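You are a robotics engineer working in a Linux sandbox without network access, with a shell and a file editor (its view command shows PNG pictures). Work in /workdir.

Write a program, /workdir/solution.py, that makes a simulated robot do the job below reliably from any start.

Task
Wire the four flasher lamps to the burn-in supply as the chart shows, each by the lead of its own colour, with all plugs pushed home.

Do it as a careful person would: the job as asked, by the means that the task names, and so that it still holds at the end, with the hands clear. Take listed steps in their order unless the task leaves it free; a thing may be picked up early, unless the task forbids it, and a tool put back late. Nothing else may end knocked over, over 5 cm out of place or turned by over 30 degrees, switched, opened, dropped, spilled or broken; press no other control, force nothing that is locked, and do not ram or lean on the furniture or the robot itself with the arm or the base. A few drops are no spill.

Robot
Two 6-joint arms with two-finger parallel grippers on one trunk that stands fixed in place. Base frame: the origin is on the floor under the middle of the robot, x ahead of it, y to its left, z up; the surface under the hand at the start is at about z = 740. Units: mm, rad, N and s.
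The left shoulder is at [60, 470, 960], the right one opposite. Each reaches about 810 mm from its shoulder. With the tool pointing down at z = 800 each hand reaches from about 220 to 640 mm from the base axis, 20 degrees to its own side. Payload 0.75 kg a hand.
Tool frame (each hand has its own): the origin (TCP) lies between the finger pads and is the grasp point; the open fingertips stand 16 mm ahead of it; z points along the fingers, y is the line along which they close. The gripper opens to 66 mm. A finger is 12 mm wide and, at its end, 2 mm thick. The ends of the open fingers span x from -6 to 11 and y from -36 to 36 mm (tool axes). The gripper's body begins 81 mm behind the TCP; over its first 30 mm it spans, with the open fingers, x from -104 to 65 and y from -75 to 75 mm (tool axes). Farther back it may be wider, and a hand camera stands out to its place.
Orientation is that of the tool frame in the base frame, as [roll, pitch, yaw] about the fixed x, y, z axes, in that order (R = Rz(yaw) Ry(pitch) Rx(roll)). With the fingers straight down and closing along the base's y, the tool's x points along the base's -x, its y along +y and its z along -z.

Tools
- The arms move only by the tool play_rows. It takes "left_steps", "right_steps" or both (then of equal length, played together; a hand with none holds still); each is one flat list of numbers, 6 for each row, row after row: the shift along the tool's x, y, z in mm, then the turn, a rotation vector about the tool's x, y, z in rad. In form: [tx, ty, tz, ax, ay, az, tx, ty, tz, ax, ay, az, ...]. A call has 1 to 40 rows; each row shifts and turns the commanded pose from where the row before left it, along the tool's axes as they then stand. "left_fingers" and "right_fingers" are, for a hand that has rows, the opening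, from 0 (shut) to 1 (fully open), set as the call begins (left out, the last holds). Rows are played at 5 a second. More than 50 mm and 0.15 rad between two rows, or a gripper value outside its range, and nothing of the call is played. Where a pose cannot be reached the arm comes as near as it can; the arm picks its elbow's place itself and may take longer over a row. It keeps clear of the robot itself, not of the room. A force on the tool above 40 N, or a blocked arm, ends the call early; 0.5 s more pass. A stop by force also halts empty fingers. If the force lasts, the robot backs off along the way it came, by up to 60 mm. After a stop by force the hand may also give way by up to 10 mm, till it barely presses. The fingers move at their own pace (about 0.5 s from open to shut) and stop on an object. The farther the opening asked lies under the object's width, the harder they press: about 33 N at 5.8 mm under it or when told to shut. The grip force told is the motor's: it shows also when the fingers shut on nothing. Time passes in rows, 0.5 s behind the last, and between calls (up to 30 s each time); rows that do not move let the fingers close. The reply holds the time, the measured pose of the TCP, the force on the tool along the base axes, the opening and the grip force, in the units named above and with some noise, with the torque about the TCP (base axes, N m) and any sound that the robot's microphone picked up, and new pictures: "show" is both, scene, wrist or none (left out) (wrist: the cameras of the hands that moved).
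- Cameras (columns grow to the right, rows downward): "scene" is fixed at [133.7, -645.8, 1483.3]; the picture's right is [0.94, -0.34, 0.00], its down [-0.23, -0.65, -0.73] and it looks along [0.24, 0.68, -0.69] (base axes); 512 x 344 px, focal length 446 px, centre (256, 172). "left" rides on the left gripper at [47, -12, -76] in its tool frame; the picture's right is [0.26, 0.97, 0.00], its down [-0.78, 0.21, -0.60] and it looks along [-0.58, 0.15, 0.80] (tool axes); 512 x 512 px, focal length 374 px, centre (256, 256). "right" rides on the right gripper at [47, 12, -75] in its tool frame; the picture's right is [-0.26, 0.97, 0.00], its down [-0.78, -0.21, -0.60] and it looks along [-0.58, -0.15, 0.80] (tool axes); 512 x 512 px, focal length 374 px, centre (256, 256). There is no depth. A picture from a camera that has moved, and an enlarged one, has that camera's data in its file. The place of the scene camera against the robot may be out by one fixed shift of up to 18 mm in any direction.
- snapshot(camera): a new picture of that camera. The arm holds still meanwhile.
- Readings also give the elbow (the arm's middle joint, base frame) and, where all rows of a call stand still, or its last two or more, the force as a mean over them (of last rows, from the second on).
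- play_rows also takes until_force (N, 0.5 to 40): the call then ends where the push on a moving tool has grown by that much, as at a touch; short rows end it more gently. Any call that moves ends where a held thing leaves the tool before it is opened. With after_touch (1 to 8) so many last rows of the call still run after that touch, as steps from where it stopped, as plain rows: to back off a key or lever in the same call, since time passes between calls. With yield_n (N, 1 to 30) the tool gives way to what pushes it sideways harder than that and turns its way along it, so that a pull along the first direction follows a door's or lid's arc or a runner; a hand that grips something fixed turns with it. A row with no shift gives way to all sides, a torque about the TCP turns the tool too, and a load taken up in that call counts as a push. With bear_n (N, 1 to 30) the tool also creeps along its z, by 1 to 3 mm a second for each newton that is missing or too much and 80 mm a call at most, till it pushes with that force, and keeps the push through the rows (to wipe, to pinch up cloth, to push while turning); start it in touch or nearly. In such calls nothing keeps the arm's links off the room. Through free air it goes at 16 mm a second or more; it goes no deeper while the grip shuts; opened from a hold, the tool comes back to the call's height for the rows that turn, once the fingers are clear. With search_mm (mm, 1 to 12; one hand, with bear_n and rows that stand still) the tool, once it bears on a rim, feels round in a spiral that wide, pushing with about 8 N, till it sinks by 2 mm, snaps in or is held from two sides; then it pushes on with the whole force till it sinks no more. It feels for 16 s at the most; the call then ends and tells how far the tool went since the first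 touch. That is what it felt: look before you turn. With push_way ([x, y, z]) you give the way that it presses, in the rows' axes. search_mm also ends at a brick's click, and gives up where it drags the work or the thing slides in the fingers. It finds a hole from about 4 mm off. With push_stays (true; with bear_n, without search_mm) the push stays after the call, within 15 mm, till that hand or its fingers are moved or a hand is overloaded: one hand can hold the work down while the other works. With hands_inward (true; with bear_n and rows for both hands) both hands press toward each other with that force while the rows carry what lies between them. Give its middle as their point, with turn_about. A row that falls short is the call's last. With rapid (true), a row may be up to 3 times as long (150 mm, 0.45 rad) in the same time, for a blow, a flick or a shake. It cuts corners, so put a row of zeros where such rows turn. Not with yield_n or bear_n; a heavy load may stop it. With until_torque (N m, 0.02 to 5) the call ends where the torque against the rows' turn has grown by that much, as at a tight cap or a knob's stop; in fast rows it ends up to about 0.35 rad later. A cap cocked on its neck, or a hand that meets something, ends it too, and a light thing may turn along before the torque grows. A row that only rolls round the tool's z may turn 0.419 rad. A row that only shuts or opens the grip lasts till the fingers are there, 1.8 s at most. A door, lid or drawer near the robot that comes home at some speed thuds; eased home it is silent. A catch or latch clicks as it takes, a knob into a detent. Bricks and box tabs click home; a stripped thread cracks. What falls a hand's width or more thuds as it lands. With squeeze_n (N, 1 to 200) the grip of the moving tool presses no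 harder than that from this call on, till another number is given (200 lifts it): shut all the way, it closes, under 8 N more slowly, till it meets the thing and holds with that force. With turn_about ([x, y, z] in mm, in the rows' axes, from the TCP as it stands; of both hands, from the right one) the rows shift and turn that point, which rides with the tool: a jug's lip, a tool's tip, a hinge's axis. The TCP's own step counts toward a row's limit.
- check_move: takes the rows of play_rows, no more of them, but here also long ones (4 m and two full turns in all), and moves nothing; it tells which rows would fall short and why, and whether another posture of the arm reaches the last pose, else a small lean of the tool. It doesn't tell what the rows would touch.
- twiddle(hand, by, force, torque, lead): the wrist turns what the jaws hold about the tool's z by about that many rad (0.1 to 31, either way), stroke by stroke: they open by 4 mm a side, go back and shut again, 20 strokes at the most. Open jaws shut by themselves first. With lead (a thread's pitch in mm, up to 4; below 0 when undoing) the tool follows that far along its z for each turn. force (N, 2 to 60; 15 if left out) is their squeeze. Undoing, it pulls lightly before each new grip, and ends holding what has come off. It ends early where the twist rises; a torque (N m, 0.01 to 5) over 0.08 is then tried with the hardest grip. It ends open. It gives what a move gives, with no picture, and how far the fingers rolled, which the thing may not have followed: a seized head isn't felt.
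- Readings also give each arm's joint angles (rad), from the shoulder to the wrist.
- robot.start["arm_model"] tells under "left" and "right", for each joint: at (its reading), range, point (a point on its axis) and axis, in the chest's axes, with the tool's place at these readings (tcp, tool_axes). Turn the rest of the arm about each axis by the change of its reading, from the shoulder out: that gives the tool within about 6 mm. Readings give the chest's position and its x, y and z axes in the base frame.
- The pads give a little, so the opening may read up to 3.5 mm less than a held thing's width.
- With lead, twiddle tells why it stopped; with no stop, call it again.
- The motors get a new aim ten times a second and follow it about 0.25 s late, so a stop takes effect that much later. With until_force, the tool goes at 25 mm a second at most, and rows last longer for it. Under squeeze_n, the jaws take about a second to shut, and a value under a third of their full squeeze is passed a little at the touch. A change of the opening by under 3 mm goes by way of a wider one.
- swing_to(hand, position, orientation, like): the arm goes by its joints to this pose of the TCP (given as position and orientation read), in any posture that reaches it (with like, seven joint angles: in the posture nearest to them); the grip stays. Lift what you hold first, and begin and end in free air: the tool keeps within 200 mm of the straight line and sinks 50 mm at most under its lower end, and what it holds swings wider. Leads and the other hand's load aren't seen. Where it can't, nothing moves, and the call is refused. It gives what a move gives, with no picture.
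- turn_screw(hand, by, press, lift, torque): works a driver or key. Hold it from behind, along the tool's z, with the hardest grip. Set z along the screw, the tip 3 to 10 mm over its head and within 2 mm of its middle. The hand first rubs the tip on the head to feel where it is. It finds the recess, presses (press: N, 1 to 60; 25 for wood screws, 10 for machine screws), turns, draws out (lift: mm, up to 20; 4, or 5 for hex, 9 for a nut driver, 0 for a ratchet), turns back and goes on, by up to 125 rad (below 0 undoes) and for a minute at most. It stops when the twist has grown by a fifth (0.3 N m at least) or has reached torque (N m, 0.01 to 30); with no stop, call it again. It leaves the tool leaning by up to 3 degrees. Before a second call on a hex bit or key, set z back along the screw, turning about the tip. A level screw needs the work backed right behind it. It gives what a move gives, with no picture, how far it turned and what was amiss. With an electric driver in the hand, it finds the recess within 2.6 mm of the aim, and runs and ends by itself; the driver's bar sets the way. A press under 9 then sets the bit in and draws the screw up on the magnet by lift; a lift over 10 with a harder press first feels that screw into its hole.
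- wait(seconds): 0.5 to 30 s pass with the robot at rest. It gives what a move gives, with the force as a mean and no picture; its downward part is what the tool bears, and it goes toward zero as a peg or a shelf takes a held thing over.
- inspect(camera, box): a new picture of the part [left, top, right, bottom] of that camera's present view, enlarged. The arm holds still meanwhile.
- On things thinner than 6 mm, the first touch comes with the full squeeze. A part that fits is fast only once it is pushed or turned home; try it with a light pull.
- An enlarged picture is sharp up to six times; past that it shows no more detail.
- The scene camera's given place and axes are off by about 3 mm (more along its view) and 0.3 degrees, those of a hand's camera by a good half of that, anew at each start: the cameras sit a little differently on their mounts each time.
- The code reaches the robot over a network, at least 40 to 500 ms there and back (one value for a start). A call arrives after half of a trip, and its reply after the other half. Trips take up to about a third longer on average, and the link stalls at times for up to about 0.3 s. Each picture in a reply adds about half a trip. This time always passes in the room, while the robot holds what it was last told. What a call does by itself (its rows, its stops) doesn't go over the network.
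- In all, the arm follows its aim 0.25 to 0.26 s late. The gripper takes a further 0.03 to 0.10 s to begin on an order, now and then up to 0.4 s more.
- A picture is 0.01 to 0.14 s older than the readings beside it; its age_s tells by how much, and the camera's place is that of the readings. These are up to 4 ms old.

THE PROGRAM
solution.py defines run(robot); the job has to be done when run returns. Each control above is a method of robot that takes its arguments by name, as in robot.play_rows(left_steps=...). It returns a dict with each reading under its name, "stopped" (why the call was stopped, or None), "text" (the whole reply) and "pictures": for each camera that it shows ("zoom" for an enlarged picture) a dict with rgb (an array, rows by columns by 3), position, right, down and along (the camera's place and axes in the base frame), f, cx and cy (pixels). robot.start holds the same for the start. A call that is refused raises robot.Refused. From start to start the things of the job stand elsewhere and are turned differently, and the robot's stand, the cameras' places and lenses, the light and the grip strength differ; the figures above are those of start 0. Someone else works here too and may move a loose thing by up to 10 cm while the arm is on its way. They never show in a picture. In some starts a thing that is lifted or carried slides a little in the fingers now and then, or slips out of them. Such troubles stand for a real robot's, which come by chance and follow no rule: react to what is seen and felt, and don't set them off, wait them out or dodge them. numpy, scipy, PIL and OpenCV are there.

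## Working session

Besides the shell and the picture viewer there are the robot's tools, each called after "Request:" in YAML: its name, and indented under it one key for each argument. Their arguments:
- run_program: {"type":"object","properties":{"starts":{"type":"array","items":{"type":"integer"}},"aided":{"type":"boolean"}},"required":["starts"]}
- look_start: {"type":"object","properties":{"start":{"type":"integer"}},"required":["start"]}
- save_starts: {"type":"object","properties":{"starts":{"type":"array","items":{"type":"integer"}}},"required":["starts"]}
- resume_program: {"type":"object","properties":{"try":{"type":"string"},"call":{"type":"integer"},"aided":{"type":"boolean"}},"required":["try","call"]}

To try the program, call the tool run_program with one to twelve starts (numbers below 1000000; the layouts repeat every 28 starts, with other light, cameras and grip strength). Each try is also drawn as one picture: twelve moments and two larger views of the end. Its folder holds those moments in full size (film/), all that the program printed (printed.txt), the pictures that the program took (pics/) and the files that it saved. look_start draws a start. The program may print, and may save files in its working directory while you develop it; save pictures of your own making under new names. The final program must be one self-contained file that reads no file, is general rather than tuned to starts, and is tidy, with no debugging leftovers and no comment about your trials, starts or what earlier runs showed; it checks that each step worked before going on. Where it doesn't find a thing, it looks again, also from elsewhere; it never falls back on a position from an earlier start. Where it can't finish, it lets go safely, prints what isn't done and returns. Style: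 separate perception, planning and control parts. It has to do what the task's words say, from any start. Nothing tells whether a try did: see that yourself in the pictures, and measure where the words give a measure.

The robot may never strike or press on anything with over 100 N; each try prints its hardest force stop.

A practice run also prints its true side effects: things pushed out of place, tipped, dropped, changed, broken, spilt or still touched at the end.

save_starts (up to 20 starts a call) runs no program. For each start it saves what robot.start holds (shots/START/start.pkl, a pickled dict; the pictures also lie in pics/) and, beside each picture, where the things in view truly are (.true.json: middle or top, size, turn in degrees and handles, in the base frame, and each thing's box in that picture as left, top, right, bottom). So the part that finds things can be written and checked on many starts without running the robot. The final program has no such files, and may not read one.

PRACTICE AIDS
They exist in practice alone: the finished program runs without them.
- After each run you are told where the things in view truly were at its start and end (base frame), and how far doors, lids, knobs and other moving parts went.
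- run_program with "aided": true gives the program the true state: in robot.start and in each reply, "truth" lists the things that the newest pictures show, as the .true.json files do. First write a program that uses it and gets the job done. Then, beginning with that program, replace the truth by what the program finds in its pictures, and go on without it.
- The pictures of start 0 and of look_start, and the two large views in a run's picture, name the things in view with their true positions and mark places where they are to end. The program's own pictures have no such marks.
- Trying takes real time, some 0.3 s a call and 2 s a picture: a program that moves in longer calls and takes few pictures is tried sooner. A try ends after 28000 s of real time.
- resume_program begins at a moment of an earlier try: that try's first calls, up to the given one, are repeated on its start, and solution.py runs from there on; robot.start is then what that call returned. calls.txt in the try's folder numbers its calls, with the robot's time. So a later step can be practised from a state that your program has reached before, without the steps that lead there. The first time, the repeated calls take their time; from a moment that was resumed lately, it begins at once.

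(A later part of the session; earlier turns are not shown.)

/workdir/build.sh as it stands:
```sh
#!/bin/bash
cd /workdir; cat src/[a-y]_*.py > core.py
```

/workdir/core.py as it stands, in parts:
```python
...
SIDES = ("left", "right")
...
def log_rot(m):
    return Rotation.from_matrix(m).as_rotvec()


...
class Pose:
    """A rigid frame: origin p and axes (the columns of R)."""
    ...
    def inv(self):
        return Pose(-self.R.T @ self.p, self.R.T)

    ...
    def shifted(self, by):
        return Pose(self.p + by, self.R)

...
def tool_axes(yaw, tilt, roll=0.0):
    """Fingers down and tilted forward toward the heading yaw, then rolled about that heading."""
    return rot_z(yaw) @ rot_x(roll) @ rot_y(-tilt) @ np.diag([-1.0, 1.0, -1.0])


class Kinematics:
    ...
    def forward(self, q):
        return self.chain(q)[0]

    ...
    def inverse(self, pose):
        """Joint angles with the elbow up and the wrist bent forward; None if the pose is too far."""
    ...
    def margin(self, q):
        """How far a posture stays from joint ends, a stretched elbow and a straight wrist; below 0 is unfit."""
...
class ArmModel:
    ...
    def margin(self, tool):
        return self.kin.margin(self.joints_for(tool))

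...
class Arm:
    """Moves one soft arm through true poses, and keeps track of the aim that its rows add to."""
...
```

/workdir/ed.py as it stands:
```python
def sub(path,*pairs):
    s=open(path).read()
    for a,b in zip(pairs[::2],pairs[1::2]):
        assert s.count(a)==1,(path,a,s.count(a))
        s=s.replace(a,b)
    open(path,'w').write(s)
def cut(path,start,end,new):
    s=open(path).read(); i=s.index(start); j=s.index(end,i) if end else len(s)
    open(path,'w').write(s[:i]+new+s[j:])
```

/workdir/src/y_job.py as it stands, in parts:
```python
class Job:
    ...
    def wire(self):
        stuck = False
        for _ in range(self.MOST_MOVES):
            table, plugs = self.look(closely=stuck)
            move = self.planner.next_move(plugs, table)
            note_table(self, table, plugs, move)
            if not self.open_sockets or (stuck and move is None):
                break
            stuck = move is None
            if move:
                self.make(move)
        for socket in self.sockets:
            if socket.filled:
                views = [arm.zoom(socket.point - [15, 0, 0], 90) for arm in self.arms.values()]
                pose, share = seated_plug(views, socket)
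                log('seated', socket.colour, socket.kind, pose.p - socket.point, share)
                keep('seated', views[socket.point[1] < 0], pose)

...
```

```bash
cd /workdir; cat src/a_base.py src/e_fixture.py
```

```text
"""Wire four flasher lamps to the burn-in supply as the chart shows.

Perception  calibrates both arms from their hand cameras, reads the chart, and finds sockets and plugs.
Planning    picks the next plug, the hand and the way to hold it.
Control     moves the soft arms under feedback, grasps, plugs in and checks every step.

Units are mm, rad, N and s; places are in the robot's base frame.
"""
import itertools
from collections import Counter
from contextlib import suppress
from dataclasses import dataclass

import cv2
import numpy as np
from scipy import ndimage, sparse
from scipy.sparse.csgraph import dijkstra
from scipy.spatial import cKDTree
from scipy.spatial.transform import Rotation

SIDES = ("left", "right")
COLOURS = ("red", "yellow", "green", "blue")
UP = np.array([0.0, 0.0, 1.0])
TABLE_GUESS = 740.0    # the table's height in the base frame as the task gives it; the survey measures it


# ======================================================================================
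# Geometry and kinematics
# ======================================================================================

def unit(v):
    v = np.asarray(v, float)
    return v / np.linalg.norm(v, axis=-1, keepdims=True)


def wrap(angle):
    return (angle + np.pi) % (2 * np.pi) - np.pi


def rot_x(a):
    c, s = np.cos(a), np.sin(a)
    return np.array([[1, 0, 0], [0, c, -s], [0, s, c]])


def rot_y(a):
    c, s = np.cos(a), np.sin(a)
    return np.array([[c, 0, s], [0, 1, 0], [-s, 0, c]])


def rot_z(a):
    c, s = np.cos(a), np.sin(a)
    return np.array([[c, -s, 0], [s, c, 0], [0, 0, 1]])


def exp_rot(v):
    return Rotation.from_rotvec(v).as_matrix()


def log_rot(m):
    return Rotation.from_matrix(m).as_rotvec()


def heading(yaw):
    return np.array([np.cos(yaw), np.sin(yaw), 0.0])


class Pose:
    """A rigid frame: origin p and axes (the columns of R)."""

    def __init__(self, p=(0, 0, 0), R=None):
        self.p = np.array(p, float)
        self.R = np.eye(3) if R is None else np.array(R, float)

    def __mul__(self, other):
        return Pose(self.p + self.R @ other.p, self.R @ other.R)

    def inv(self):
        return Pose(-self.R.T @ self.p, self.R.T)

    def to_world(self, points):
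        return np.asarray(points, float) @ self.R.T + self.p

    def to_local(self, points):
        return (np.asarray(points, float) - self.p) @ self.R

    def shifted(self, by):
        return Pose(self.p + by, self.R)

    def nudged(self, twist):
        """This frame shifted along and turned about its own axes."""
        return self * Pose(twist[:3], exp_rot(twist[3:6]))

    @property
    def yaw(self):
        return float(np.arctan2(self.R[1, 0], self.R[0, 0]))


def tool_axes(yaw, tilt, roll=0.0):
    """Fingers down and tilted forward toward the heading yaw, then rolled about that heading."""
    return rot_z(yaw) @ rot_x(roll) @ rot_y(-tilt) @ np.diag([-1.0, 1.0, -1.0])


class Kinematics:
    """One arm: base turn, shoulder, elbow and a spherical wrist, sized from the robot's own arm model."""

    JOINTS = [0, 1, 3, 4, 5, 6]

    def __init__(self, model, chest):
        points, axes = np.array(model["point"])[self.JOINTS], np.array(model["axis"])[self.JOINTS]
        self.limits = np.array(model["range"])[self.JOINTS]
        self.sense = np.sign(axes[0, 2])
        self.shoulder = points[1] + np.round(chest)
        forearm = points[4] - points[2]
        self.upper = np.linalg.norm(points[2] - points[1])
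        self.fore = np.linalg.norm(forearm)
        self.hand = np.linalg.norm(np.array(model["tcp"]) - points[4])
        self.crank = model["at"][3] - np.arccos(unit(points[2] - points[1]) @ unit(forearm))

    def chain(self, q):
        """The tool pose, with a point on each joint's axis and that axis."""
        s = self.sense
        turn = rot_z(s * q[0])
        fore = turn @ rot_y(q[1] + q[2])
        bend = fore @ rot_z(s * q[3]) @ rot_y(q[4])
        elbow = self.shoulder + self.upper * (turn @ rot_y(q[1] + self.crank))[:, 2]
        wrist = elbow + self.fore * fore[:, 2]
        points = np.array([self.shoulder, self.shoulder, elbow, wrist, wrist, wrist])
        axes = np.array([s * UP, turn[:, 1], turn[:, 1], s * fore[:, 2], bend[:, 1], s * bend[:, 2]])
        return Pose(wrist + self.hand * bend[:, 2], bend @ rot_z(s * q[5])), points, axes

    def forward(self, q):
        return self.chain(q)[0]

    def jacobian(self, q, point=None):
        tool, points, axes = self.chain(q)
        return np.vstack([np.cross(axes, (tool.p if point is None else point) - points).T, axes.T])

    def inverse(self, pose):
        """Joint angles with the elbow up and the wrist bent forward; None if the pose is too far."""
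        w = pose.p - self.hand * pose.R[:, 2] - self.shoulder
        cosine = (w @ w - self.upper ** 2 - self.fore ** 2) / (2 * self.upper * self.fore)
        if abs(cosine) >= 1:
            return None
        bend, azimuth = np.arccos(cosine), np.arctan2(w[1], w[0])
        lean = np.arctan2(np.hypot(w[0], w[1]), w[2]) - np.arctan2(
            self.fore * np.sin(bend), self.upper + self.fore * cosine)
        m = (rot_z(azimuth) @ rot_y(lean + bend)).T @ pose.R
        s = self.sense
        return np.array([s * azimuth, lean - self.crank, bend + self.crank, s * np.arctan2(m[1, 2], m[0, 2]),
                         np.arccos(np.clip(m[2, 2], -1, 1)), s * np.arctan2(m[2, 1], -m[2, 0])])

    def margin(self, q):
        """How far a posture stays from joint ends, a stretched elbow and a straight wrist; below 0 is unfit."""
        if q is None:
            return -1.0
        low = np.maximum(self.limits[:, 0] + 0.08, [-np.inf, -0.9, self.crank + 0.4, -1.5, 0.3, -np.inf])
        high = np.minimum(self.limits[:, 1] - 0.08, [np.inf, np.inf, 2.65, 1.5, 2.0, np.inf])
        return float(min((q - low).min(), (high - q).min()))


def box_points(xs, ys, zs, pitch=14.0):
    """A lattice that fills a box, given by the ends of its sides."""
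    lines = [np.linspace(low, high, int((high - low) / pitch) + 2) for low, high in (xs, ys, zs)]
    return np.array(list(itertools.product(*lines)))


FINGER_OUTLINE = np.array([    # z in the tool frame; the finger's back and front there; its inner and outer side
    [16.5, 6, -6, 0, 2], [8, 8, -9, 0, 6], [0, 10, -12, 0, 9], [-12, 13, -17, 1, 15], [-25, 16, -22, 2, 22],
    [-38, 21, -27, 3, 26], [-50, 24, -31, 3, 28], [-72, 16, -26, 4, 28]])
PALM_POINTS = np.vstack([box_points((-28, 16), (-75, 75), (-98, -74)), box_points((-108, -30), (-28, 28), (-135, -97)),
                         box_points((30, 64), (-24, 24), (-92, -70))])


def finger_points(opening, sign):
    """Points along the edges of one finger, in the tool frame."""
    return np.array([(x, sign * (opening / 2 + y), z) for z, back, front, inner, outer in FINGER_OUTLINE
                     for x in (back, (back + front) / 2, front) for y in (inner, outer)])


def hand_points(opening):
    return np.vstack([finger_points(opening, 1), finger_points(opening, -1), PALM_POINTS])


# ======================================================================================
# Perception: supply, lamps and chart
# ======================================================================================

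SOCKET_HEIGHT, SOCKET_PITCH, SOCKET_RADIUS = 35.0, 44.0, 3.5
STRIPE_SIZE, STRIPE_DROP = (11, 54), 26.5    # a lamp's coloured stripe, and how far it lies under the socket


@dataclass(eq=False)
class Socket:
    kind: str
    colour: str
    point: np.ndarray
    filled: bool = False
    roll: float = 0.0

    def __str__(self):
        return f"the {self.colour} lead's socket on the {self.kind}"


def upright_grid(frame, ys, zs):
    """Points of a frame's yz plane, with z down the rows and y along them."""
    y, z = np.meshgrid(ys, zs)
    return frame.to_world(np.stack([np.zeros_like(y), y, z], -1))


def mosaic(views, grid, normal, layers):
    """Blends layers(view) of all views on a flat grid, the sharpest views counting most."""
    sums, total = 0.0, 1e-12
    for view in views:
        shown, *images = view.drape(grid, *layers(view))
        weight = shown * view.sharpness(grid, normal) ** 2
        sums, total = sums + np.array(images) * weight, total + weight
    return np.float32(sums / total), total > 1e-6


def front_planes(points):
    """Upright planes that face the robot and hold many points of the room, the fullest first."""
    height = points[:, 2] - TABLE_GUESS
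    flat = points[(height > 5) & (height < 90) & (np.abs(points[:, 0] - 500) < 160), :2]
    while len(flat) >= 8:
        best = np.zeros(len(flat), bool)
        for slope in np.arange(-0.3, 0.301, 0.004):
            x = flat[:, 0] - slope * flat[:, 1]
            near = np.abs(x[:, None] - x) < 1.5
            best = max(best, near[near.sum(1).argmax()], key=np.sum)
        if best.sum() < 8:
            return
        for reach in (1.5, 1.0, 0.7):
            line = np.polyfit(flat[best, 1], flat[best, 0], 1)
            miss = np.abs(np.polyval(line, flat[:, 1]) - flat[:, 0])
            best = miss <= max(reach, np.sort(miss)[7])
        yield Pose([line[1], 0, 0], rot_z(-np.arctan(line[0])))
        flat = flat[miss > 3]


def socket_likeness(grey, kind, pitch):
    """How much each pixel looks like the middle of a dark hole of the supply, or of a lamp's light ring."""
    half = int(5.4 / pitch)
    beyond = np.hypot(*np.mgrid[-half:half + 1, -half:half + 1]) * pitch - SOCKET_RADIUS
    pattern = np.tanh(beyond / 0.5) if kind == "supply" else np.exp(-(beyond / 0.6) ** 2)
    grain = np.random.default_rng(0).normal(0, 0.003, grey.shape)
    padded = np.pad(np.float32(grey + grain), half, "edge")
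    if kind == "lamp":
        padded -= cv2.GaussianBlur(padded, (0, 0), 1.5 / pitch)
        pattern -= cv2.GaussianBlur(pattern, (0, 0), 1.5 / pitch)
    return cv2.matchTemplate(padded, np.float32(pattern), cv2.TM_CCOEFF_NORMED)


def peak(image, grid, allowed=True):
    """The grid point of the highest allowed pixel, and its value."""
    at = np.unravel_index(np.argmax(np.where(allowed, image, -np.inf)), image.shape)
    return grid[at], float(image[at])


def find_front(views, points):
    """The supply's sockets from left to right and each lamp's socket by colour, as far as they are seen."""
    pitch = 0.5
    for plane in front_planes(points):
        grid = upright_grid(plane, np.arange(520, -520, -pitch), TABLE_GUESS + np.arange(62, -12, -pitch))
        (grey, *colours), _ = mosaic(views, grid, -plane.R[:, 0],
                                     lambda view: [view.grey] + [view.colour(c) for c in COLOURS])
        holes = socket_likeness(grey, "supply", pitch)
        places = (1.5 - np.arange(4)) * SOCKET_PITCH
        near = ndimage.maximum_filter(holes, 9)
        middle, score = peak(np.min([np.roll(near, int(y / pitch), 1) for y in places], 0), grid)
        if score < 0.7:
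            continue
        supply = [peak(holes, grid, np.linalg.norm(grid - middle - y * plane.R[:, 1], axis=-1) < 6)[0] for y in places]
        rings, lamps = socket_likeness(grey, "lamp", pitch), {}
        for colour, layer in zip(COLOURS, colours):
            stripe = ndimage.uniform_filter(layer, [int(side / pitch) for side in STRIPE_SIZE])
            stripe = np.roll(stripe, -int(STRIPE_DROP / pitch), 0)
            allowed = (stripe > 0.4) & (np.abs(grid[..., 2] - middle[2]) < 9) & (rings > 0.4)
            if allowed.any():
                lamps[colour] = peak(rings + stripe, grid, allowed)[0]
        return supply, lamps
    return [], {}


def bench_frame(supply, lamps):
    """The frame on the table under the middle of the supply's front: x into the supply, y along the sockets."""
    points = np.array(supply + list(lamps.values()))
    along = np.linalg.svd(points - points.mean(0))[2][0]
    along *= np.sign(along[1])
    into = unit(np.cross(along, UP))
    up = np.cross(into, along)
    return Pose(np.mean(supply, 0) - SOCKET_HEIGHT * up, np.array([into, along, up]).T)


def read_chart(views, bench):
    """The colours of the chart's rows from the top, which is from socket 1 on; None if the views don't agree."""
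    grid = upright_grid(bench * Pose([200, 0, 0]), np.arange(330, -330, -1.0), np.arange(300, -30, -1.0))
    votes = Counter()
    for view in views:
        shown, hsv, *colours = view.drape(grid, view.hsv, *[view.colour(c) for c in COLOURS])
        paper = shown & (hsv[..., 1] < 0.16) & (hsv[..., 2] > 0.6 * np.percentile(view.hsv[..., 2], 97))
        between = np.roll(paper, 7, 0) & np.roll(paper, -7, 0)
        lines = [ndimage.binary_opening(ndimage.binary_dilation(between & (layer > 0.3), np.ones((3, 1))),
                                        np.ones((1, 11))) for layer in colours]
        for column in np.flatnonzero(np.all([line.any(0) for line in lines], 0)):
            rows = np.array([np.median(np.flatnonzero(line[:, column])) for line in lines])
            gaps = np.diff(np.sort(rows))
            if gaps.min() > max(20, 0.6 * gaps.max()):
                votes[tuple(COLOURS[k] for k in np.argsort(rows))] += 1
    for order, count in votes.most_common(1):
        if count >= 25 and count > 0.8 * sum(votes.values()):
            return order
    return None


def find_socket(view, socket, near):
    """The socket's middle in a close view, within a few mm of near; None if it does not show."""
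    pitch = 0.15
    steps = np.arange(11, -11, -pitch)
    grid = upright_grid(Pose(near), steps, steps)
    likeness = socket_likeness(view.drape(grid, view.grey)[1], socket.kind, pitch)
    point, score = peak(likeness, grid, np.linalg.norm(grid - near, axis=-1) < 5.5)
    return point if score > {"supply": 0.7, "lamp": 0.45}[socket.kind] else None
```

```bash
cd /workdir; python - <<'E'
from ed import *
sub('src/y_job.py',"views[socket.point[1] < 0]","views[int(socket.point[1] < 0)]")
E
./build.sh; for s in 5 14 16 21; do echo "=== $s"; grep -n -B3 "STOP" runs/019_start$s/log.txt | grep -v '^--' | cut -c1-260 | head -24; done
```

```text
=== 5
96-   push 0 [7.7 2.1 2.6] -2 
97-   push -3 [6.4 5.8 6.3] 20 
98-   !! 200 {'stopped in row 5 (left hand)': 'the held thing left the tool; the commanded pose is now the measured one'}
99:STOP [ -63.7 -151.8   53.7] [-2.4  4.8  0.8] 0.0
130-== k29 call 277 t 827 b(-142,130,-93|0.98) b(-240,96,-86|0.95) y(-3,-223,-69|0.00)
131-MOVE blue [-240.4   96.4    4.6] ('blue', 'body', 'left') 0.6 -> (array([-183.,  -60.,    6.]), -40) cost 2.5
132-   !! 278 {'left hand out of reach, approached as far as the arm can': "row 12 (row 12: the arm would meet the robot's body; short by 13.0 mm and 0.0 rad)"}
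133:STOP [-240.5  106.    78.4] [ 1.8 -0.6  1.7] 39.9
167-== k37 call 341 t 993 b(-140,130,-92|0.74) b(-239,95,-86|0.65)
168-MOVE blue [-238.9   94.7    4.6] ('blue', 0, 'left') 2.0 -> (array([-144.,  -90.,    6.]), -20) cost 3.9
169-   !! 342 {'left hand out of reach, approached as far as the arm can': "row 12 (row 12: the arm would meet the robot's body; short by 6.0 mm and 0.0 rad)"}
170:STOP [-238.9  123.3   73.3] [ 1.2 -0.9  1.2] 39.9
174-== k38 call 347 t 1002 b(-241,97,-86|0.98) b(-142,131,-93|0.98)
175-MOVE blue [-240.7   97.     4.9] ('blue', 1, 'left') 2.5 -> (array([-157., -135.,    6.]), -60) cost 4.4
176-   !! 348 {'left hand out of reach, approached as far as the arm can': "row 12 (row 12: the arm would meet the robot's body; short by 7.0 mm and 0.0 rad)"}
177:STOP [-240.3  150.5   73.3] [ 0.  -0.6  1.8] 40.0
181-== k39 call 353 t 1012 b(-141,131,-92|0.99) b(-241,97,-86|0.98)
182-MOVE blue [-240.7   97.1    4.9] ('blue', 'body', 'left') 2.5 -> (array([-196.,  -60.,    6.]), -60) cost 4.6
183-   !! 354 {'left hand out of reach, approached as far as the arm can': "row 12 (row 12: the arm would meet the robot's body; short by 13.0 mm and 0.0 rad)"}
184:STOP [-240.5  107.1   77.8] [ 1.  -1.8  2.5] 39.9
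188-== k40 call 359 t 1020 b(-240,97,-86|0.98) b(-141,131,-92|0.97)
189-MOVE blue [-240.4   96.7    5.2] ('blue', 2, 'left') 3.0 -> (array([-105., -135.,    6.]), -60) cost 5.0
190-   !! 360 {'left hand out of reach, approached as far as the arm can': "row 12 (row 12: the arm would meet the robot's body; short by 8.0 mm and 0.0 rad)"}
191:STOP [-238.7  169.    73. ] [ 0.8 -1.4  2.7] 39.8
=== 14
191-== k44 call 377 t 1125 y(4,-134,87|0.58) b(-218,88,-77|0.91) b(-129,136,-61|0.81) y(-364,-17,-144|0.00)
192-MOVE yellow [-364.   -16.6    6. ] ('yellow', 2, 'left') 2.8 -> (array([-196.,  -15.,    6.]), -80) cost 6.2
193-   !! 378 {'left hand out of reach, approached as far as the arm can': "row 15 (row 15: the arm would meet the robot's body; short by 7.0 mm and 0.0 rad)"}
194:STOP [-298.9   30.    68.3] [ 0.4 -1.1  2.4] 40.1
198-== k45 call 389 t 1171 y(4,-134,84|0.54) b(-218,87,-77|0.92) b(-129,135,-61|0.77) y(-368,-15,-148|0.00)
199-MOVE yellow [-368.1  -15.     6. ] ('yellow', 1, 'right') 2.4 -> (array([-196.,   30.,    6.]), 80) cost 6.7
200-   !! 390 {'right hand out of reach, approached as far as the arm can': "row 23 (row 23: the arm would meet the robot's body; short by 23.0 mm and 0.0 rad)"}
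201:STOP [-319.3   15.    85.3] [0.4 1.8 1.8] 39.6
=== 16
80-hover 0.96 [-1.9  0.   3. ] 4.99 [-0.1  4.6 -0. ]
81-grip [ 1.  -0.8  0.2] 10.7
82-   !! 173 {'left hand out of reach, approached as far as the arm can': "row 3 (row 3: the arm would meet the robot's body; short by 5.0 mm and 0.0 rad)"}
83:STOP [-214.7   15.2   27.7] [-1.2  3.8  2.5] 10.7
=== 21
84-== k19 call 178 t 601 b(-100,-20,-23|1.00) b(-226,-75,-68|0.61) g(-133,-138,100|0.79) g(-215,-162,120|0.74)
85-MOVE blue [-226.4  -75.4    3.2] ('blue', 'body', 'right') 0.2 -> lamp cost 0.5
86-   !! 179 {'right hand out of reach, approached as far as the arm can': "row 30 (row 30: the arm would meet the robot's body; short by 13.0 mm and 0.0 rad)"}
87:STOP [-232.5  -55.5   73.3] [-0.3  0.9  2.6] 39.7
91-== k20 call 184 t 621 b(-100,-20,-23|1.00) b(-226,-75,-68|0.64) g(-215,-162,121|0.74) g(-133,-138,100|0.73)
92-MOVE blue [-226.5  -75.4    3. ] ('blue', 'body', 'right') 2.1 -> lamp cost 2.4
93-   !! 185 {'right hand out of reach, approached as far as the arm can': "row 30 (row 30: the arm would meet the robot's body; short by 17.0 mm and 0.0 rad)"}
94:STOP [-234.7  -55.7   76.6] [0.3 0.2 2.2] 40.2
99-MOVE blue [-226.4  -75.3    3.3] ('blue', 'body', 'left') 0.0 -> (array([-118.,  -60.,    6.]), -40) cost 2.7
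100-hover 0.98 [1.5 0.8 1.8] 5.33 [-0.3  4.9 -0. ]
101-   !! 195 {'left hand out of reach, approached as far as the arm can': "row 2 (row 2: the arm would meet the robot's body; short by 4.0 mm and 0.0 rad)"}
102:STOP [-231.7  -56.8   26.2] [0.  0.7 2.3] 24.0
107-MOVE blue [-225.1  -76.2    4.2] ('blue', 'body', 'right') 4.0 -> lamp cost 4.3
108-hover 0.83 [-0.6 -1.2  1.4] 5.63 [1.7 1.  0. ]
109-   !! 205 {'right hand out of reach, approached as far as the arm can': "row 2 (row 2: the arm would meet the robot's body; short by 4.0 mm and 0.0 rad)"}
110:STOP [-234.9  -56.9   28.1] [-0.3 -0.3  5.9] 24.2
```

```bash
cd /workdir; cat src/b_calib.py; cat dev.py
```

```text
# ======================================================================================
# Perception: pictures and calibration
# ======================================================================================

def sample(image, pixels):
    return ndimage.map_coordinates(image, [pixels[..., 1], pixels[..., 0]], order=1, mode="nearest")


def pose_of(picture):
    axes = np.array([picture["right"], picture["down"], picture["along"]]).T
    return Pose(picture["position"], Rotation.from_matrix(axes).as_matrix())


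class View:
    """A picture of a hand camera, with the joint readings it was taken at and that camera's white balance."""

    def __init__(self, picture, side, q, gains):
        self.rgb, self.side, self.q, self.gains = picture["rgb"], side, q, gains
        self.f = float(picture["f"])
        self.centre = np.array([picture["cx"], picture["cy"]], float) - 0.5
        self.pose = pose_of(picture)
        self.layers = {}
        self.clear = np.ones(self.rgb.shape[:2], np.uint8)

    @property
    def grey(self):
        return self.rgb.mean(2, dtype=np.float32) / 255

    @property
    def hsv(self):
        if "hsv" not in self.layers:
            balanced = (self.rgb * (self.gains / 255)).astype(np.float32)
            self.layers["hsv"] = cv2.cvtColor(cv2.GaussianBlur(balanced, (0, 0), 0.6), cv2.COLOR_RGB2HSV)
        return self.layers["hsv"]

    def colour(self, name):
        if name not in self.layers:
            self.layers[name] = colour_share(self.hsv, name)
        return self.layers[name]

    def drape(self, points, *images):
        """Where a grid of points shows clear of the fingers, and what these images hold there."""
        u, v = np.moveaxis(self.project(points).astype(np.float32), -1, 0)
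        shown = (cv2.remap(self.clear, u, v, cv2.INTER_NEAREST) > 0) & (self.depth(points) > 20)
        return shown, *(cv2.remap(image, u, v, cv2.INTER_LINEAR, borderMode=cv2.BORDER_REPLICATE) for image in images)

    def sharpness(self, points, normal):
        """Pixels per square mm on a surface through these points."""
        offset = self.pose.p - points
        return self.f ** 2 * np.maximum(offset @ normal, 0) / np.maximum(self.depth(points), 20) ** 3

    def project(self, points):
        local = self.pose.to_local(points)
        return self.centre + self.f * local[..., :2] / np.maximum(local[..., 2:], 1e-3)

    def depth(self, points):
        return self.pose.to_local(points)[..., 2]

    def frames(self, points):
        pixels = self.project(points)
        return (self.depth(points) > 20) & np.all((pixels >= 2) & (pixels <= len(self.rgb) - 3), axis=-1)

    def sees(self, points):
        return self.frames(points) & (sample(self.clear, self.project(points)) > 0)

    def hide(self, points):
        """Marks the outline of these points as not showing what lies behind them."""
        points = points[self.depth(points) > 8]
        if len(points):
            cv2.fillConvexPoly(self.clear, cv2.convexHull(np.int32(np.clip(self.project(points), -3e4, 3e4))), 0)

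    def rays(self, pixels):
        flat = (np.asarray(pixels, float) - self.centre) / self.f
        return unit(np.concatenate([flat, np.ones_like(flat[..., :1])], -1) @ self.pose.R.T)


def intersect_rays(origins, rays):
    """The point nearest to all rays, and how well their spread fixes it."""
    across = np.eye(3) - rays[:, :, None] * rays[:, None, :]
    normal = across.sum(0)
    point = np.linalg.solve(normal + 1e-9 * np.eye(3), np.einsum("nij,nj->i", across, origins))
    return point, np.linalg.eigvalsh(normal)[0] / len(rays)


class ArmModel:
    """Maps motor readings to true poses: an offset for each joint and a small error of the hand's mount.

    The poses are in the frame in which the robot's base has the pose self.base.
    """

    def __init__(self, kinematics, mount):
        self.kin, self.mount = kinematics, mount
        self.errors = np.zeros(12)
        self.base = Pose()

    def camera(self, q):
        return (self.base * self.kin.forward(q + self.errors[:6]) * self.mount).nudged(self.errors[6:])

    def tool(self, q):
        return self.camera(q) * self.mount.inv()

    def joints_for(self, tool):
        """The readings at which the tool truly has this pose; None if it is out of reach."""
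        q = self.kin.inverse(self.base.inv() * tool * self.mount * self.mount.nudged(self.errors[6:]).inv())
        return None if q is None else q - self.errors[:6]

    def margin(self, tool):
        return self.kin.margin(self.joints_for(tool))

    def torques(self, q, point, force):
        """The joint torques, in N m, with which a point of the hand pushes with this force."""
        return self.kin.jacobian(q + self.errors[:6], self.base.to_local(point))[:3].T @ (force @ self.base.R) / 1000


def feature_tracks(views):
    """Points of the room seen in three or more views, each as {view index: pixel}."""
    sift = cv2.SIFT_create(900, contrastThreshold=0.02)
    features = []
    for view in views:
        grey = cv2.normalize(cv2.cvtColor(view.rgb, cv2.COLOR_RGB2GRAY), None, 0, 255, cv2.NORM_MINMAX)
        keys, words = sift.detectAndCompute(grey, view.clear)
        words = np.zeros((0, 128), np.float32) if words is None else words
        features.append((np.array([k.pt for k in keys]).reshape(-1, 2) - 0.25,
                         np.sqrt(words / (words.sum(1, keepdims=True) + 1e-6))))
    links = []
    for i, j in itertools.combinations(range(len(views)), 2):
        (pixels_i, words_i), (pixels_j, words_j) = features[i], features[j]
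        if min(len(words_i), len(words_j)) < 20:
            continue
        distance = np.sqrt(np.maximum(2 - 2 * words_i @ words_j.T, 0))
        best, two = distance.argmin(1), np.partition(distance, 1, axis=1)
        a = np.flatnonzero((two[:, 0] < 0.75 * two[:, 1]) & (distance.argmin(0)[best] == np.arange(len(best))))
        b = best[a]
        if len(a) < 18:
            continue
        _, fits = cv2.findEssentialMat((pixels_i[a] - views[i].centre) / views[i].f,
                                       (pixels_j[b] - views[j].centre) / views[j].f,
                                       np.eye(3), cv2.USAC_MAGSAC, 0.999, 0.8 / views[i].f)
        if fits is not None and fits.sum() >= 14:
            links += [(distance[m, n], (i, m), (j, n)) for m, n in zip(a[fits.ravel() > 0], b[fits.ravel() > 0])]
    track_of = {}
    for _, a, b in sorted(links):
        first, second = track_of.setdefault(a, dict([a])), track_of.setdefault(b, dict([b]))
        if first is not second and not first.keys() & second.keys():
            first.update(second)
            track_of.update((member, first) for member in second.items())
    tracks = {id(track): track for track in track_of.values() if len(track) >= 3}
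    return [{i: features[i][0][m] for i, m in track.items()} for track in tracks.values()]


def calibrate(models, views, tracks):
    """Bundle adjustment of both arm models.

    Sets each model's errors and each view's pose. Returns the points of the room,
    and for each view the number of points that fit it.
    """
    points, rows = [], []
    for track in tracks:
        origins = np.array([views[i].pose.p for i in track])
        rays = np.array([views[i].rays(pixel) for i, pixel in track.items()])
        point, spread = intersect_rays(origins, rays)
        if spread > 0.004 and np.all(np.sum(unit(point - origins) * rays, 1) > np.cos(0.16)):
            rows += [(i, len(points), *((pixel - views[i].centre) / views[i].f)) for i, pixel in track.items()]
            points.append(point)
    if len(points) < 30:
        return np.zeros((0, 3)), np.zeros(len(views))
    points, rows = np.array(points), np.array(rows)
    cam, pt, seen = rows[:, 0].astype(int), rows[:, 1].astype(int), rows[:, 2:]
    arm = np.array([SIDES.index(view.side) for view in views])
    f = views[0].f

    # Unknowns: 12 errors per arm, and a small play of each view.
    prior = np.concatenate([np.tile([0.02, 0.01, 0.02, 0.08, 0.05, 0.08, 4, 4, 4, 0.004, 0.004, 0.004], 2),
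                            np.tile([0.3, 0.3, 0.3, 0.001, 0.001, 0.001], len(views))]) / 0.4
    size = len(prior)
    x = np.concatenate([models[side].errors for side in SIDES] + [np.zeros(size - 24)])
    columns = np.hstack([12 * arm[cam, None] + np.arange(12), 24 + 6 * cam[:, None] + np.arange(6),
                         size + 3 * pt[:, None] + np.arange(3)])
    for step in range(28):
        for k, side in enumerate(SIDES):
            models[side].errors = x[12 * k:12 * k + 12].copy()
        by_joint = []
        for i, view in enumerate(views):
            model = models[view.side]
            view.pose = model.camera(view.q).nudged(x[24 + 6 * i:30 + 6 * i])
            jac = model.kin.jacobian(view.q + model.errors[:6], view.pose.p)
            by_joint.append(np.vstack([view.pose.R.T @ jac[:3], view.pose.R.T @ jac[3:]]))
        axes = np.array([view.pose.R for view in views])[cam]
        local = np.einsum("nji,nj->ni", axes, points[pt] - np.array([view.pose.p for view in views])[cam])
        local[:, 2] = np.maximum(local[:, 2], 20)
        flat = local[:, :2] / local[:, 2:]
        error = f * (flat - seen)
        miss = np.linalg.norm(error, axis=1)
        weight = 1 / np.sqrt(1 + (miss / max(0.5, 25 * 0.75 ** step)) ** 2)
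        by_local = np.concatenate([np.broadcast_to(np.eye(2), (len(cam), 2, 2)), -flat[:, :, None]], 2)
        by_local = by_local * (f / local[:, 2])[:, None, None]
        by_view = np.concatenate([-by_local, np.cross(by_local, local[:, None, :])], 2)
        blocks = np.concatenate([by_view @ np.array(by_joint)[cam], by_view, by_view,
                                 by_local @ axes.transpose(0, 2, 1)], 2) * weight[:, None, None]
        jac = sparse.csr_matrix((blocks.ravel(), (np.repeat(np.arange(2 * len(cam)), 21),
                                                  np.repeat(columns, 2, 0).ravel())))
        normal, slope = (jac.T @ jac).tocsr(), -jac.T @ (error * weight[:, None]).ravel()
        own = (normal[size:, size:] + 1e-4 * sparse.eye(points.size)).tobsr((3, 3))
        own_inverse = sparse.bsr_matrix((np.linalg.inv(own.data), own.indices, own.indptr), own.shape).tocsr()
        coupling = normal[:size, size:]
        reduced = (normal[:size, :size] - coupling @ own_inverse @ coupling.T).toarray() + np.diag(prior ** -2)
        change = np.linalg.solve(reduced, slope[:size] - x / prior ** 2 - coupling @ (own_inverse @ slope[size:]))
        points += (own_inverse @ (slope[size:] - coupling.T @ change)).reshape(-1, 3)
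        x += change
    fits = miss < 1.0
    return points[np.bincount(pt, fits) >= 3], np.bincount(cam, fits, len(views))


import sys,pickle,time; sys.path.insert(0,'/workdir')
from core import *
np.set_printoptions(precision=2,suppress=True,linewidth=170)
def arms_cal(robot,start):
    A={s:Arm(robot,s) for s in SIDES}
    m=pickle.load(open(f'/workdir/runs/005_start{start}/calib.pkl','rb'))[0]
    for s in SIDES: A[s].model.errors=m[s].errors
    return A
from PIL import Image
def draw_plug(v,pose,im=None,k=1):
    import core
    if im is None: im=cv2.resize(v.rgb,None,fx=k,fy=k,interpolation=cv2.INTER_CUBIC)
    for part,c in ((core.BODY_POINTS,(255,255,255)),(core.BOOT_POINTS,(255,0,255)),(core.PIN_POINTS,(0,255,255))):
        h=hull_of(v,pose,part)[1]; cv2.polylines(im,[np.int32(np.clip((h+.5)*k-.5,-5000,5000)*16)],True,c,1,cv2.LINE_AA,4)
    return im
def save(ims,cols=4,size=None,out='/workdir/tmp/s.png',flip=True,labels=None):
    ims=[np.ascontiguousarray(i[::-1,::-1] if flip else i) for i in ims]
    if size: ims=[cv2.resize(i,(size,size*i.shape[0]//i.shape[1]),interpolation=cv2.INTER_AREA) for i in ims]
    for i,l in zip(ims,labels or []): cv2.putText(i,str(l),(3,14),0,.45,(255,255,0),1,cv2.LINE_AA)
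    cols=min(cols,len(ims))
    while len(ims)%cols: ims.append(np.zeros_like(ims[0]))
    Image.fromarray(np.vstack([np.hstack(ims[i:i+cols]) for i in range(0,len(ims),cols)])).save(out)
class Resumed:
    """robot with the original start's model and the resumed readings"""
    def __init__(s,robot,start):
        s._r=robot; s0=pickle.load(open(f'/workdir/shots/{start}/start.pkl','rb')); s.start=s0; s.now=robot.start
    def __getattr__(s,k): return getattr(s._r,k)
def gains_for(start):
    log=pickle.load(open(f'/workdir/runs/005_start{start}/log.pkl','rb'))
    return {s:white_gains([r['pictures'][s]['rgb'] for r in log if s in r['pictures']]) for s in SIDES}
BASEKEYS=set('stopped text time_s pictures truth'.split())
def extra(r): return {k:v for k,v in r.items() if k not in BASEKEYS and not k.startswith(('left_','right_','chest')) and 'allow a turn' not in k}
def plot(series,w=700,h=170,marks=(),title=''):
    im=np.full((h,w,3),255,np.uint8); lo=min(np.min(s) for s in series); hi=max(np.max(s) for s in series)+1e-9
    X=lambda i,n:int(30+i*(w-35)/max(n-1,1)); Y=lambda v:int(h-6-(v-lo)/(hi-lo)*(h-12))
    step=10**np.floor(np.log10(hi-lo)); step/=2 if (hi-lo)/step<3 else 1
    for v in np.arange(np.ceil(lo/step),hi/step)*step:
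        cv2.line(im,(30,Y(v)),(w,Y(v)),(220,220,220)); cv2.putText(im,'%g'%v,(0,Y(v)+4),0,.35,(0,0,0),1,cv2.LINE_AA)
    for m in marks: cv2.line(im,(X(m,len(series[0])),0),(X(m,len(series[0])),h),(200,230,200))
    for s,c in zip(series,((0,0,255),(255,0,0),(0,160,0),(200,0,200),(0,0,0))):
        p=np.int32([(X(i,len(s)),Y(v)) for i,v in enumerate(s)]); cv2.polylines(im,[p],False,c,1,cv2.LINE_AA)
        for x in p: cv2.circle(im,tuple(int(t) for t in x),2,c,-1)
    cv2.putText(im,title,(35,12),0,.4,(0,0,0),1,cv2.LINE_AA)
    return im
def draw_table(tb,PL,extra_poses=()):
    cols=dict(red=(255,40,40),yellow=(255,230,0),green=(0,220,60),blue=(60,110,255))
    im=np.clip(sum(tb.layers[c][...,None]*np.array(cols[c]) for c in COLOURS)+40*tb.seen[...,None],0,255).astype(np.uint8)
    px=lambda P:np.int32((np.asarray(P)[...,:2]-tb.CORNER)[...,::-1])
    for p in PL:
        cv2.polylines(im,[px(p.pose.to_world([(9,0,0),(0,6,0),(-25,6,0),(-25,-6,0),(0,-6,0)]))],True,(255,255,255))
        for c in tb.cable_behind(p): cv2.circle(im,tuple(px(c.p).tolist()),1,(255,0,255),-1)
    for p in extra_poses: cv2.polylines(im,[px(p.to_world([(9,0,0),(0,6,0),(-25,6,0),(-25,-6,0),(0,-6,0)]))],True,(0,255,255))
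    return np.ascontiguousarray(im[::-1,::-1])
```

```bash
cd /workdir; cat > solution.py <<'E'
import sys; sys.path.insert(0,'/workdir')
from core import *
import pickle,re
def run(robot):
    out=[]; rng=np.random.default_rng(int(robot.start['left_position'][0]*10))
    A={s:Arm(robot,s) for s in SIDES}
    for n in range(150):
        side=SIDES[n%2]; arm=A[side]; sg=1 if side=='left' else -1
        for _ in range(1000):
            y=sg*rng.uniform(-120,260); z=740+rng.choice([15,15,70,130]); yaw=rng.uniform(-1.9,1.9); tilt=rng.choice([0,.35,.35,.6,-.2]); lean=rng.choice([0,0,.25,-.25])
            P=Pose([340,y,z],tool_axes(yaw,tilt,lean))
            if arm.kin.margin(arm.kin.inverse(P))>0.02: break
        path=[arm.q]+[arm.q+(arm.kin.inverse(P)-arm.q)*k/4 for k in range(1,5)]
        poses=[arm.kin.forward(q) for q in path]+[P.shifted([-7.0*k,0,0]) for k in range(1,31)]
        rows=[np.r_[(a.inv()*b).p,log_rot((a.inv()*b).R)] for a,b in zip(poses,poses[1:])]
        try: r=robot.check_move(**{side+'_steps':[float(x) for row in rows for x in row]})
        except robot.Refused as e: print('ref',e); continue
        out.append((side,y,z,yaw,tilt,lean,r['text']))
        if n<2: print(r['text'][:700])
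    pickle.dump(out,open('probe.pkl','wb'))
E
cut -c1-220 runs/019_start14/log.txt | grep -v "push\|before\|^overlaps\|^tasks" | sed -n 1,110p
```

```text
survey 123 [94 55 73 20  0 99 35 62 20  0] 4 ['red', 'yellow', 'green', 'blue']
survey 342 [160  82 135  64  12 161  67 105  64   9   0  64  42  45 165   0  24 110  89 134] 4 ['red', 'yellow', 'green', 'blue']
== k1 call 28 t 113 y(-88,37,-83|0.98) y(-45,43,-82|0.97) r(-86,-8,114|1.00) r(-126,-25,114|0.99) b(-213,88,-70|0.99) b(-172,103,-70|0.99) g(-215,-60,93|0.96) g(-172,-58,94|0.92)
MOVE yellow [-87.9  37.1   4.4] ('yellow', 'body', 'left') 0.0 -> (array([-131.,   30.,    6.]), 0) cost 2.2
hover 0.98 [-0.6 -0.7  1. ] 5.41 [0.6 0.  0. ]
grip [-0.2 -0.6 -0.3] 10.8
== k3 call 43 t 152 y(-37,46,-41|1.00) y(-125,16,-27|1.00) r(-126,-25,114|1.00) r(-86,-7,114|1.00) b(-172,103,-70|0.99) b(-213,89,-70|0.94) g(-172,-57,94|0.95) g(-215,-60,94|0.92)
MOVE yellow [-36.7  45.9   4.8] ('yellow', 'body', 'left') 0.0 -> supply cost 0.1
hover 1.0 [-0.3 -1.5  0.2] 4.99 [-0.6 -0.4  0. ]
grip [ 0.   0.6 -0. ] 10.5
sight 0.92 [ 0.7 -1.8 -0.6] [ 0.   0.7 -0.9] hole [ 0.  -0.4  0.2] roll 0.0
== k6 call 68 t 213 y(-123,13,-25|1.00) r(-126,-24,114|1.00) r(-86,-7,113|0.99) b(-172,103,-70|0.99) b(-213,89,-72|0.99) g(-171,-57,94|0.95) g(-215,-59,94|0.95)
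MOVE green [-171.3  -56.8    5.4] ('green', 'body', 'right') 0.0 -> (array([-196.,  -15.,    6.]), 0) cost 2.6
hover 0.93 [-2.4  0.7 -0.4] 4.86 [0.8 1.4 0. ]
again [2.5 3.3 0.1]
grip [1.9 0.6 0.6] 10.7
== k8 call 84 t 261 y(-123,11,-25|1.00) r(-85,-8,114|1.00) r(-126,-26,114|1.00) b(-172,101,-70|0.99) b(-213,86,-72|0.98) g(-190,-41,-10|0.95) g(-192,-16,3|0.92)
MOVE green [-190.   -40.8    3.3] ('green', 'body', 'right') 0.0 -> (array([-183., -105.,    6.]), 0) cost 2.2
hover 0.88 [-1.8 -0.2  1.5] 4.81 [ 1.9 -2.2 -0. ]
grip [0.  0.3 0.5] 11.0
== k10 call 99 t 306 y(-122,10,-25|1.00) r(-85,-9,114|1.00) r(-126,-27,114|0.99) b(-172,101,-71|0.98) b(-213,86,-72|0.96) g(-187,-2,34|1.00) g(-179,-107,-4|0.99)
MOVE yellow [-122.5   10.5    3.9] ('yellow', 'body', 'right') 0.9 -> lamp cost 1.0
hover 0.99 [-1.8  1.   0.9] 4.63 [ 0.8 -0.5 -0. ]
again [-1.1  2.7 -1.4]
grip [-0.5  0.6 -1.7] 11.0
sight 0.83 [ 0.8  0.5 -0.8] [ 0.  -0.5  0.2] hole [0.  0.3 0.5] roll 0.0
== k13 call 131 t 412 r(-86,-8,114|0.99) r(-126,-25,113|0.96) b(-172,102,-71|0.96) b(-213,87,-71|0.94) g(-179,-107,-4|1.00) g(-177,-23,20|0.67)
MOVE red [-85.6  -8.3   3.4] ('red', 'body', 'right') 0.9 -> supply cost 2.1
hover 0.99 [-2.   0.8  1.4] 4.69 [ 2.2 -1.5 -0. ]
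again [-2.3  0.3 -1.1]
grip [-2.5 -0.2 -1. ] 10.8
sight 0.97 [ 0.8  0.9 -0.9] [-0.   0.9  1. ] hole [0.  0.2 0.5] roll 0.4
== k16 call 164 t 511 r(-140,16,61|0.74) b(-172,102,-71|0.96) b(-213,87,-71|0.95) g(-179,-107,-4|0.99) g(-177,-23,20|0.75)
MOVE green [-178.8 -106.7    3.5] ('green', 'body', 'right') 0.0 -> supply cost 0.0
hover 0.94 [-1.3  0.4  1.4] 4.93 [ 0.9 -1.5 -0. ]
grip [ 0.1  0.3 -1.1] 10.8
sight 0.83 [ 0.7  0.3 -2.2] [ 0.   0.6 -0.5] hole [0.  0.3 0.3] roll 0.0
   !! 184 {'heard': 'pop'}
sight 0.84 [ 0.1  0.3 -0.6] [-0.   1.1  1.1] hole [0.  0.4 0.1] roll 0.0
== k20 call 201 t 610 r(7,281,82|0.48) b(-213,86,-71|0.99) b(-172,101,-70|0.99) g(-143,47,78|0.95)
MOVE green [-143.5   47.3    5.2] ('green', 'body', 'left') 1.8 -> lamp cost 2.1
hover 0.79 [ 1.   0.  -0.3] 4.94 [ 1.  -9.6 -0.1]
grip [ 0.6 -1.2 -1.4] 11.1
sight 0.66 [-3.  -2.1  0.4] [-0.1 14.   1.1] hole [ 0.  -0.1  0.5] roll 0.0
sight 0.72 [ 0.6 -0.1 -0.2] [-0.   0.   0.5] hole None roll 0.0
sight 0.72 [0.2 0.  0.8] [-0.  -2.4 -0. ] hole None roll 0.0
== k25 call 247 t 728 r(-146,22,71|0.69) b(-213,90,-70|0.92) b(-172,104,-70|0.89)
MOVE blue [-172.   104.1    5.9] ('blue', 'body', 'left') 0.2 -> (array([-131.,  135.,    6.]), -60) cost 2.5
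hover 0.98 [ 0.5 -1.7 -0.6] 5.15 [-0.2  1.8 -0. ]
grip [-1.3  0.1 -0.2] 10.9
== k27 call 262 t 759 r(-147,21,72|0.64) b(-129,137,-60|0.91) b(-213,90,-70|0.90)
MOVE red [-146.9   21.3    4.2] ('red', 1, 'right') 2.8 -> (array([-196.,   15.,    6.]), 40) cost 4.9
hover cable [-0.  2.  0.]
grip [-0.7  1.7 -0.7] 2.3
   !! 274 {'heard': 'pop, pop'}
PRINT The plug has come out of the yellow lead's socket on the supply.
PRINT The plug has come out of the yellow lead's socket on the lamp.
== k29 call 283 t 855 y(-159,-70,-90|0.91) y(-63,478,53|0.65) r(-188,35,65|0.81) b(-128,137,-61|0.93) b(-213,88,-72|0.89)
MOVE yellow [-62.8 478.4   4.8] ('yellow', 'body', 'left') 1.3 -> supply cost 1.5
hover 0.0 [-0.1 -0.   1.2] 6.0 [ 1.2 -4.7 -0.1]
PRINT Trying again, as the yellow lead is not where it was seen.
== k31 call 290 t 873 y(-159,-68,-90|0.98) y(-69,-11,-9|0.80) r(-187,36,63|0.76) b(-129,137,-61|0.99) b(-213,88,-71|0.99)
MOVE yellow [-69.2 -11.1   3.9] ('yellow', 1, 'left') 3.0 -> (array([-144.,   90.,    6.]), 0) cost 5.4
hover cable [ 0.  -1.5  0. ]
again [ 0.2 -0.  -2.4]
grip [ 1.2  1.3 -0. ] 1.6
== k33 call 306 t 925 y(-161,-61,-44|1.00) y(-150,45,-25|0.90) r(-185,37,66|0.99) b(-217,87,-75|0.99) b(-129,137,-60|0.99)
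MOVE yellow [-149.6   45.3    4.1] ('yellow', 1, 'left') 2.4 -> (array([-105.,  210.,    6.]), -20) cost 4.5
hover cable [0.  2.5 0. ]
again [-1.8 -0.3 -1.6]
grip [0.  1.3 1. ] 0.7
PRINT Trying again, as the fingers shut to 0.7 mm, which is not the yellow lead.
== k35 call 318 t 951 y(-161,-61,-43|1.00) y(-151,43,-31|0.92) r(-185,37,66|0.99) b(-218,88,-76|1.00) b(-129,136,-61|1.00)
MOVE red [-185.1   36.8    3.8] ('red', 'body', 'left') 0.4 -> lamp cost 0.7
hover 0.95 [-1.8 -0.8  1. ] 4.85 [12.4 -1.7 -0.2]
grip [ 0.8 -0.6  0. ] 10.9
sight 0.92 [ 0.9 -1.9 -1.8] [ 0.   0.7 -0.8] hole [ 0.  -0.4  0. ] roll 0.0
== k38 call 350 t 1055 y(-71,455,-88|0.60) y(7,-189,-84|0.51) b(-218,87,-77|0.91) b(-129,135,-61|0.83)
MOVE yellow [-70.6 455.4   6.7] ('yellow', 'body', 'left') 0.8 -> (array([-118.,  -45.,    6.]), -40) cost 2.8
hover 0.0 [0. 0. 0.] 6.73 [1.9 5.7 0.1]
PRINT Trying again, as the yellow lead is not where it was seen.
== k40 call 357 t 1066 y(-137,77,-15|0.66) y(-68,438,-0|0.62) b(-218,87,-77|0.95) b(-129,136,-61|0.82)
MOVE yellow [-67.5 438.    5.9] ('yellow', 0, 'left') 2.8 -> (array([-105.,  285.,    6.]), 0) cost 4.5
hover cable None
PRINT Trying again, as the yellow lead is not where it was seen.
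== k42 call 364 t 1081 y(-138,78,-14|0.68) y(-67,438,1|0.57) b(-218,88,-77|0.95) b(-129,137,-61|0.82)
MOVE yellow [-67.1 438.2   6. ] ('yellow', 'body', 'left') 5.7 -> supply cost 5.7
hover 0.28 [ 3.4 -2.4  0.2] 6.17 [-0.6 -0.8  0. ]
PRINT Trying again, as the yellow lead is not where it was seen.
== k44 call 377 t 1125 y(4,-134,87|0.58) b(-218,88,-77|0.91) b(-129,136,-61|0.81) y(-364,-17,-144|0.00)
MOVE yellow [-364.   -16.6    6. ] ('yellow', 2, 'left') 2.8 -> (array([-196.,  -15.,    6.]), -80) cost 6.2
   !! 378 {'left hand out of reach, approached as far as the arm can': "row 15 (row 15: the arm would meet the robot's body; short by 7.0 mm and 0.0 rad)"}
STOP [-298.9   30.    68.3] [ 0.4 -1.1  2.4] 40.1
PRINT Trying again, as the left arm was stopped: out of reach.
== k45 call 389 t 1171 y(4,-134,84|0.54) b(-218,87,-77|0.92) b(-129,135,-61|0.77) y(-368,-15,-148|0.00)
MOVE yellow [-368.1  -15.     6. ] ('yellow', 1, 'right') 2.4 -> (array([-196.,   30.,    6.]), 80) cost 6.7
   !! 390 {'right hand out of reach, approached as far as the arm can': "row 23 (row 23: the arm would meet the robot's body; short by 23.0 mm and 0.0 rad)"}
STOP [-319.3   15.    85.3] [0.4 1.8 1.8] 39.6
PRINT Trying again, as the right arm was stopped: out of reach.
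== k46 call 401 t 1212 y(7,-189,-86|0.52) b(-218,86,-77|0.95) b(-129,135,-61|0.84) y(-364,-21,-135|0.00)
MOVE yellow [-363.6  -20.6    6. ] ('yellow', 3, 'left') 3.2 -> (array([-196., -105.,    6.]), -60) cost 6.9
hover cable [ 0. -4.  0.]
grip [ 0.  -0.1  0.4] 0.0
PRINT Trying again, as the fingers shut to 0.0 mm, which is not the yellow lead.
== k48 call 412 t 1235 y(-138,78,-14|0.68) y(-266,62,-163|0.45) b(-218,88,-76|0.97) b(-129,136,-60|0.82)
MOVE blue [-217.9   88.1    5. ] ('blue', 'body', 'left') 0.2 -> (array([-170.,   15.,    6.]), 0) cost 2.1
hover 0.95 [-0.4 -1.6  0.2] 5.22 [-1.6  3.4 -0. ]
grip [ 0.5 -0.8 -0.1] 10.9
== k50 call 433 t 1310 y(4,-134,85|0.53) b(-167,10,-24|0.86) b(-115,150,-3|0.71) y(-364,-17,-144|0.00)
MOVE blue [-167.3   10.     3.5] ('blue', 'body', 'right') 0.3 -> lamp cost 0.4
```

Request:
run_program:
  starts: [0,5]

```text
start 0: the program ran to its end; ended at 33 s after 150 calls; force stops 0; side effects: none; picture: runs/020_start0/film.png
truly, at the start (base frame, mm): blue lead middle [336.0, 239.0, 742.0]; blue plug middle [332.0, 115.0, 746.0], turned 105.0 degrees; blue plug middle [375.0, 122.0, 746.0], turned 105.0 degrees; yellow lead middle [490.0, 100.0, 742.0]; yellow plug middle [434.0, 2.0, 746.0], turned 52.0 degrees; yellow plug middle [470.0, -24.0, 746.0], turned 60.0 degrees; green lead middle [427.0, -312.0, 742.0]; green plug middle [379.0, -198.0, 746.0], turned -72.0 degrees; green plug middle [421.0, -189.0, 746.0], turned -86.0 degrees; red lead middle [395.0, -178.0, 744.0]; red plug middle [373.0, -57.0, 746.0], turned -104.0 degrees; red plug middle [417.0, -60.0, 746.0], turned -72.0 degrees; parts holder middle [483.0, 408.0, 748.0], turned -90.0 degrees
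truly, at the end (base frame, mm): blue lead middle [336.0, 239.0, 742.0]; blue plug middle [332.0, 115.0, 746.0], turned 105.0 degrees; blue plug middle [375.0, 122.0, 746.0], turned 105.0 degrees; yellow lead middle [490.0, 100.0, 742.0]; yellow plug middle [434.0, 2.0, 746.0], turned 52.0 degrees; yellow plug middle [470.0, -24.0, 746.0], turned 60.0 degrees; green lead middle [427.0, -312.0, 742.0]; green plug middle [379.0, -198.0, 746.0], turned -72.0 degrees; green plug middle [421.0, -189.0, 746.0], turned -86.0 degrees; red lead middle [395.0, -178.0, 744.0]; red plug middle [373.0, -57.0, 746.0], turned -104.0 degrees; red plug middle [417.0, -60.0, 746.0], turned -72.0 degrees; parts holder middle [483.0, 408.0, 748.0], turned -90.0 degrees
every row is in reach
right hand would fall short: row 22, 23, 24, 25, 26, 27, 28, 29, 30, 31, 32, 33, 34 (row 22: the arm would meet the robot's body; short by 6.0 mm and 0.0 rad; no clear posture reaches the last pose from here)

start 5: the program ran to its end; ended at 14 s after 150 calls; force stops 0; side effects: none; picture: runs/020_start5/film.png
truly, at the start (base frame, mm): blue lead middle [246.0, 287.0, 742.0]; blue plug middle [232.0, 165.0, 746.0], turned 100.0 degrees; blue plug middle [276.0, 168.0, 746.0], turned 100.0 degrees; yellow lead middle [447.0, 332.0, 742.0]; yellow plug middle [387.0, 229.0, 746.0], turned 65.0 degrees; yellow plug middle [425.0, 208.0, 746.0], turned 61.0 degrees; green lead middle [340.0, -21.0, 742.0]; green plug middle [376.0, 97.0, 746.0], turned -114.0 degrees; green plug middle [415.0, 77.0, 746.0], turned -123.0 degrees; red lead middle [412.0, -201.0, 742.0]; red plug middle [376.0, -83.0, 746.0], turned -77.0 degrees; red plug middle [420.0, -78.0,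 746.0], turned -88.0 degrees; scrap tray middle [383.0, -400.0, 755.0], turned -90.0 degrees
truly, at the end (base frame, mm): blue lead middle [246.0, 287.0, 742.0]; blue plug middle [232.0, 165.0, 746.0], turned 100.0 degrees; blue plug middle [276.0, 168.0, 746.0], turned 100.0 degrees; yellow lead middle [447.0, 332.0, 742.0]; yellow plug middle [387.0, 229.0, 746.0], turned 65.0 degrees; yellow plug middle [425.0, 208.0, 746.0], turned 61.0 degrees; green lead middle [340.0, -21.0, 742.0]; green plug middle [376.0, 97.0, 746.0], turned -114.0 degrees; green plug middle [415.0, 77.0, 746.0], turned -123.0 degrees; red lead middle [412.0, -201.0, 742.0]; red plug middle [376.0, -83.0, 746.0], turned -77.0 degrees; red plug middle [420.0, -78.0, 746.0], turned -88.0 degrees; scrap tray middle [383.0, -400.0, 755.0], turned -90.0 degrees
every row is in reach
every row is in reach
```

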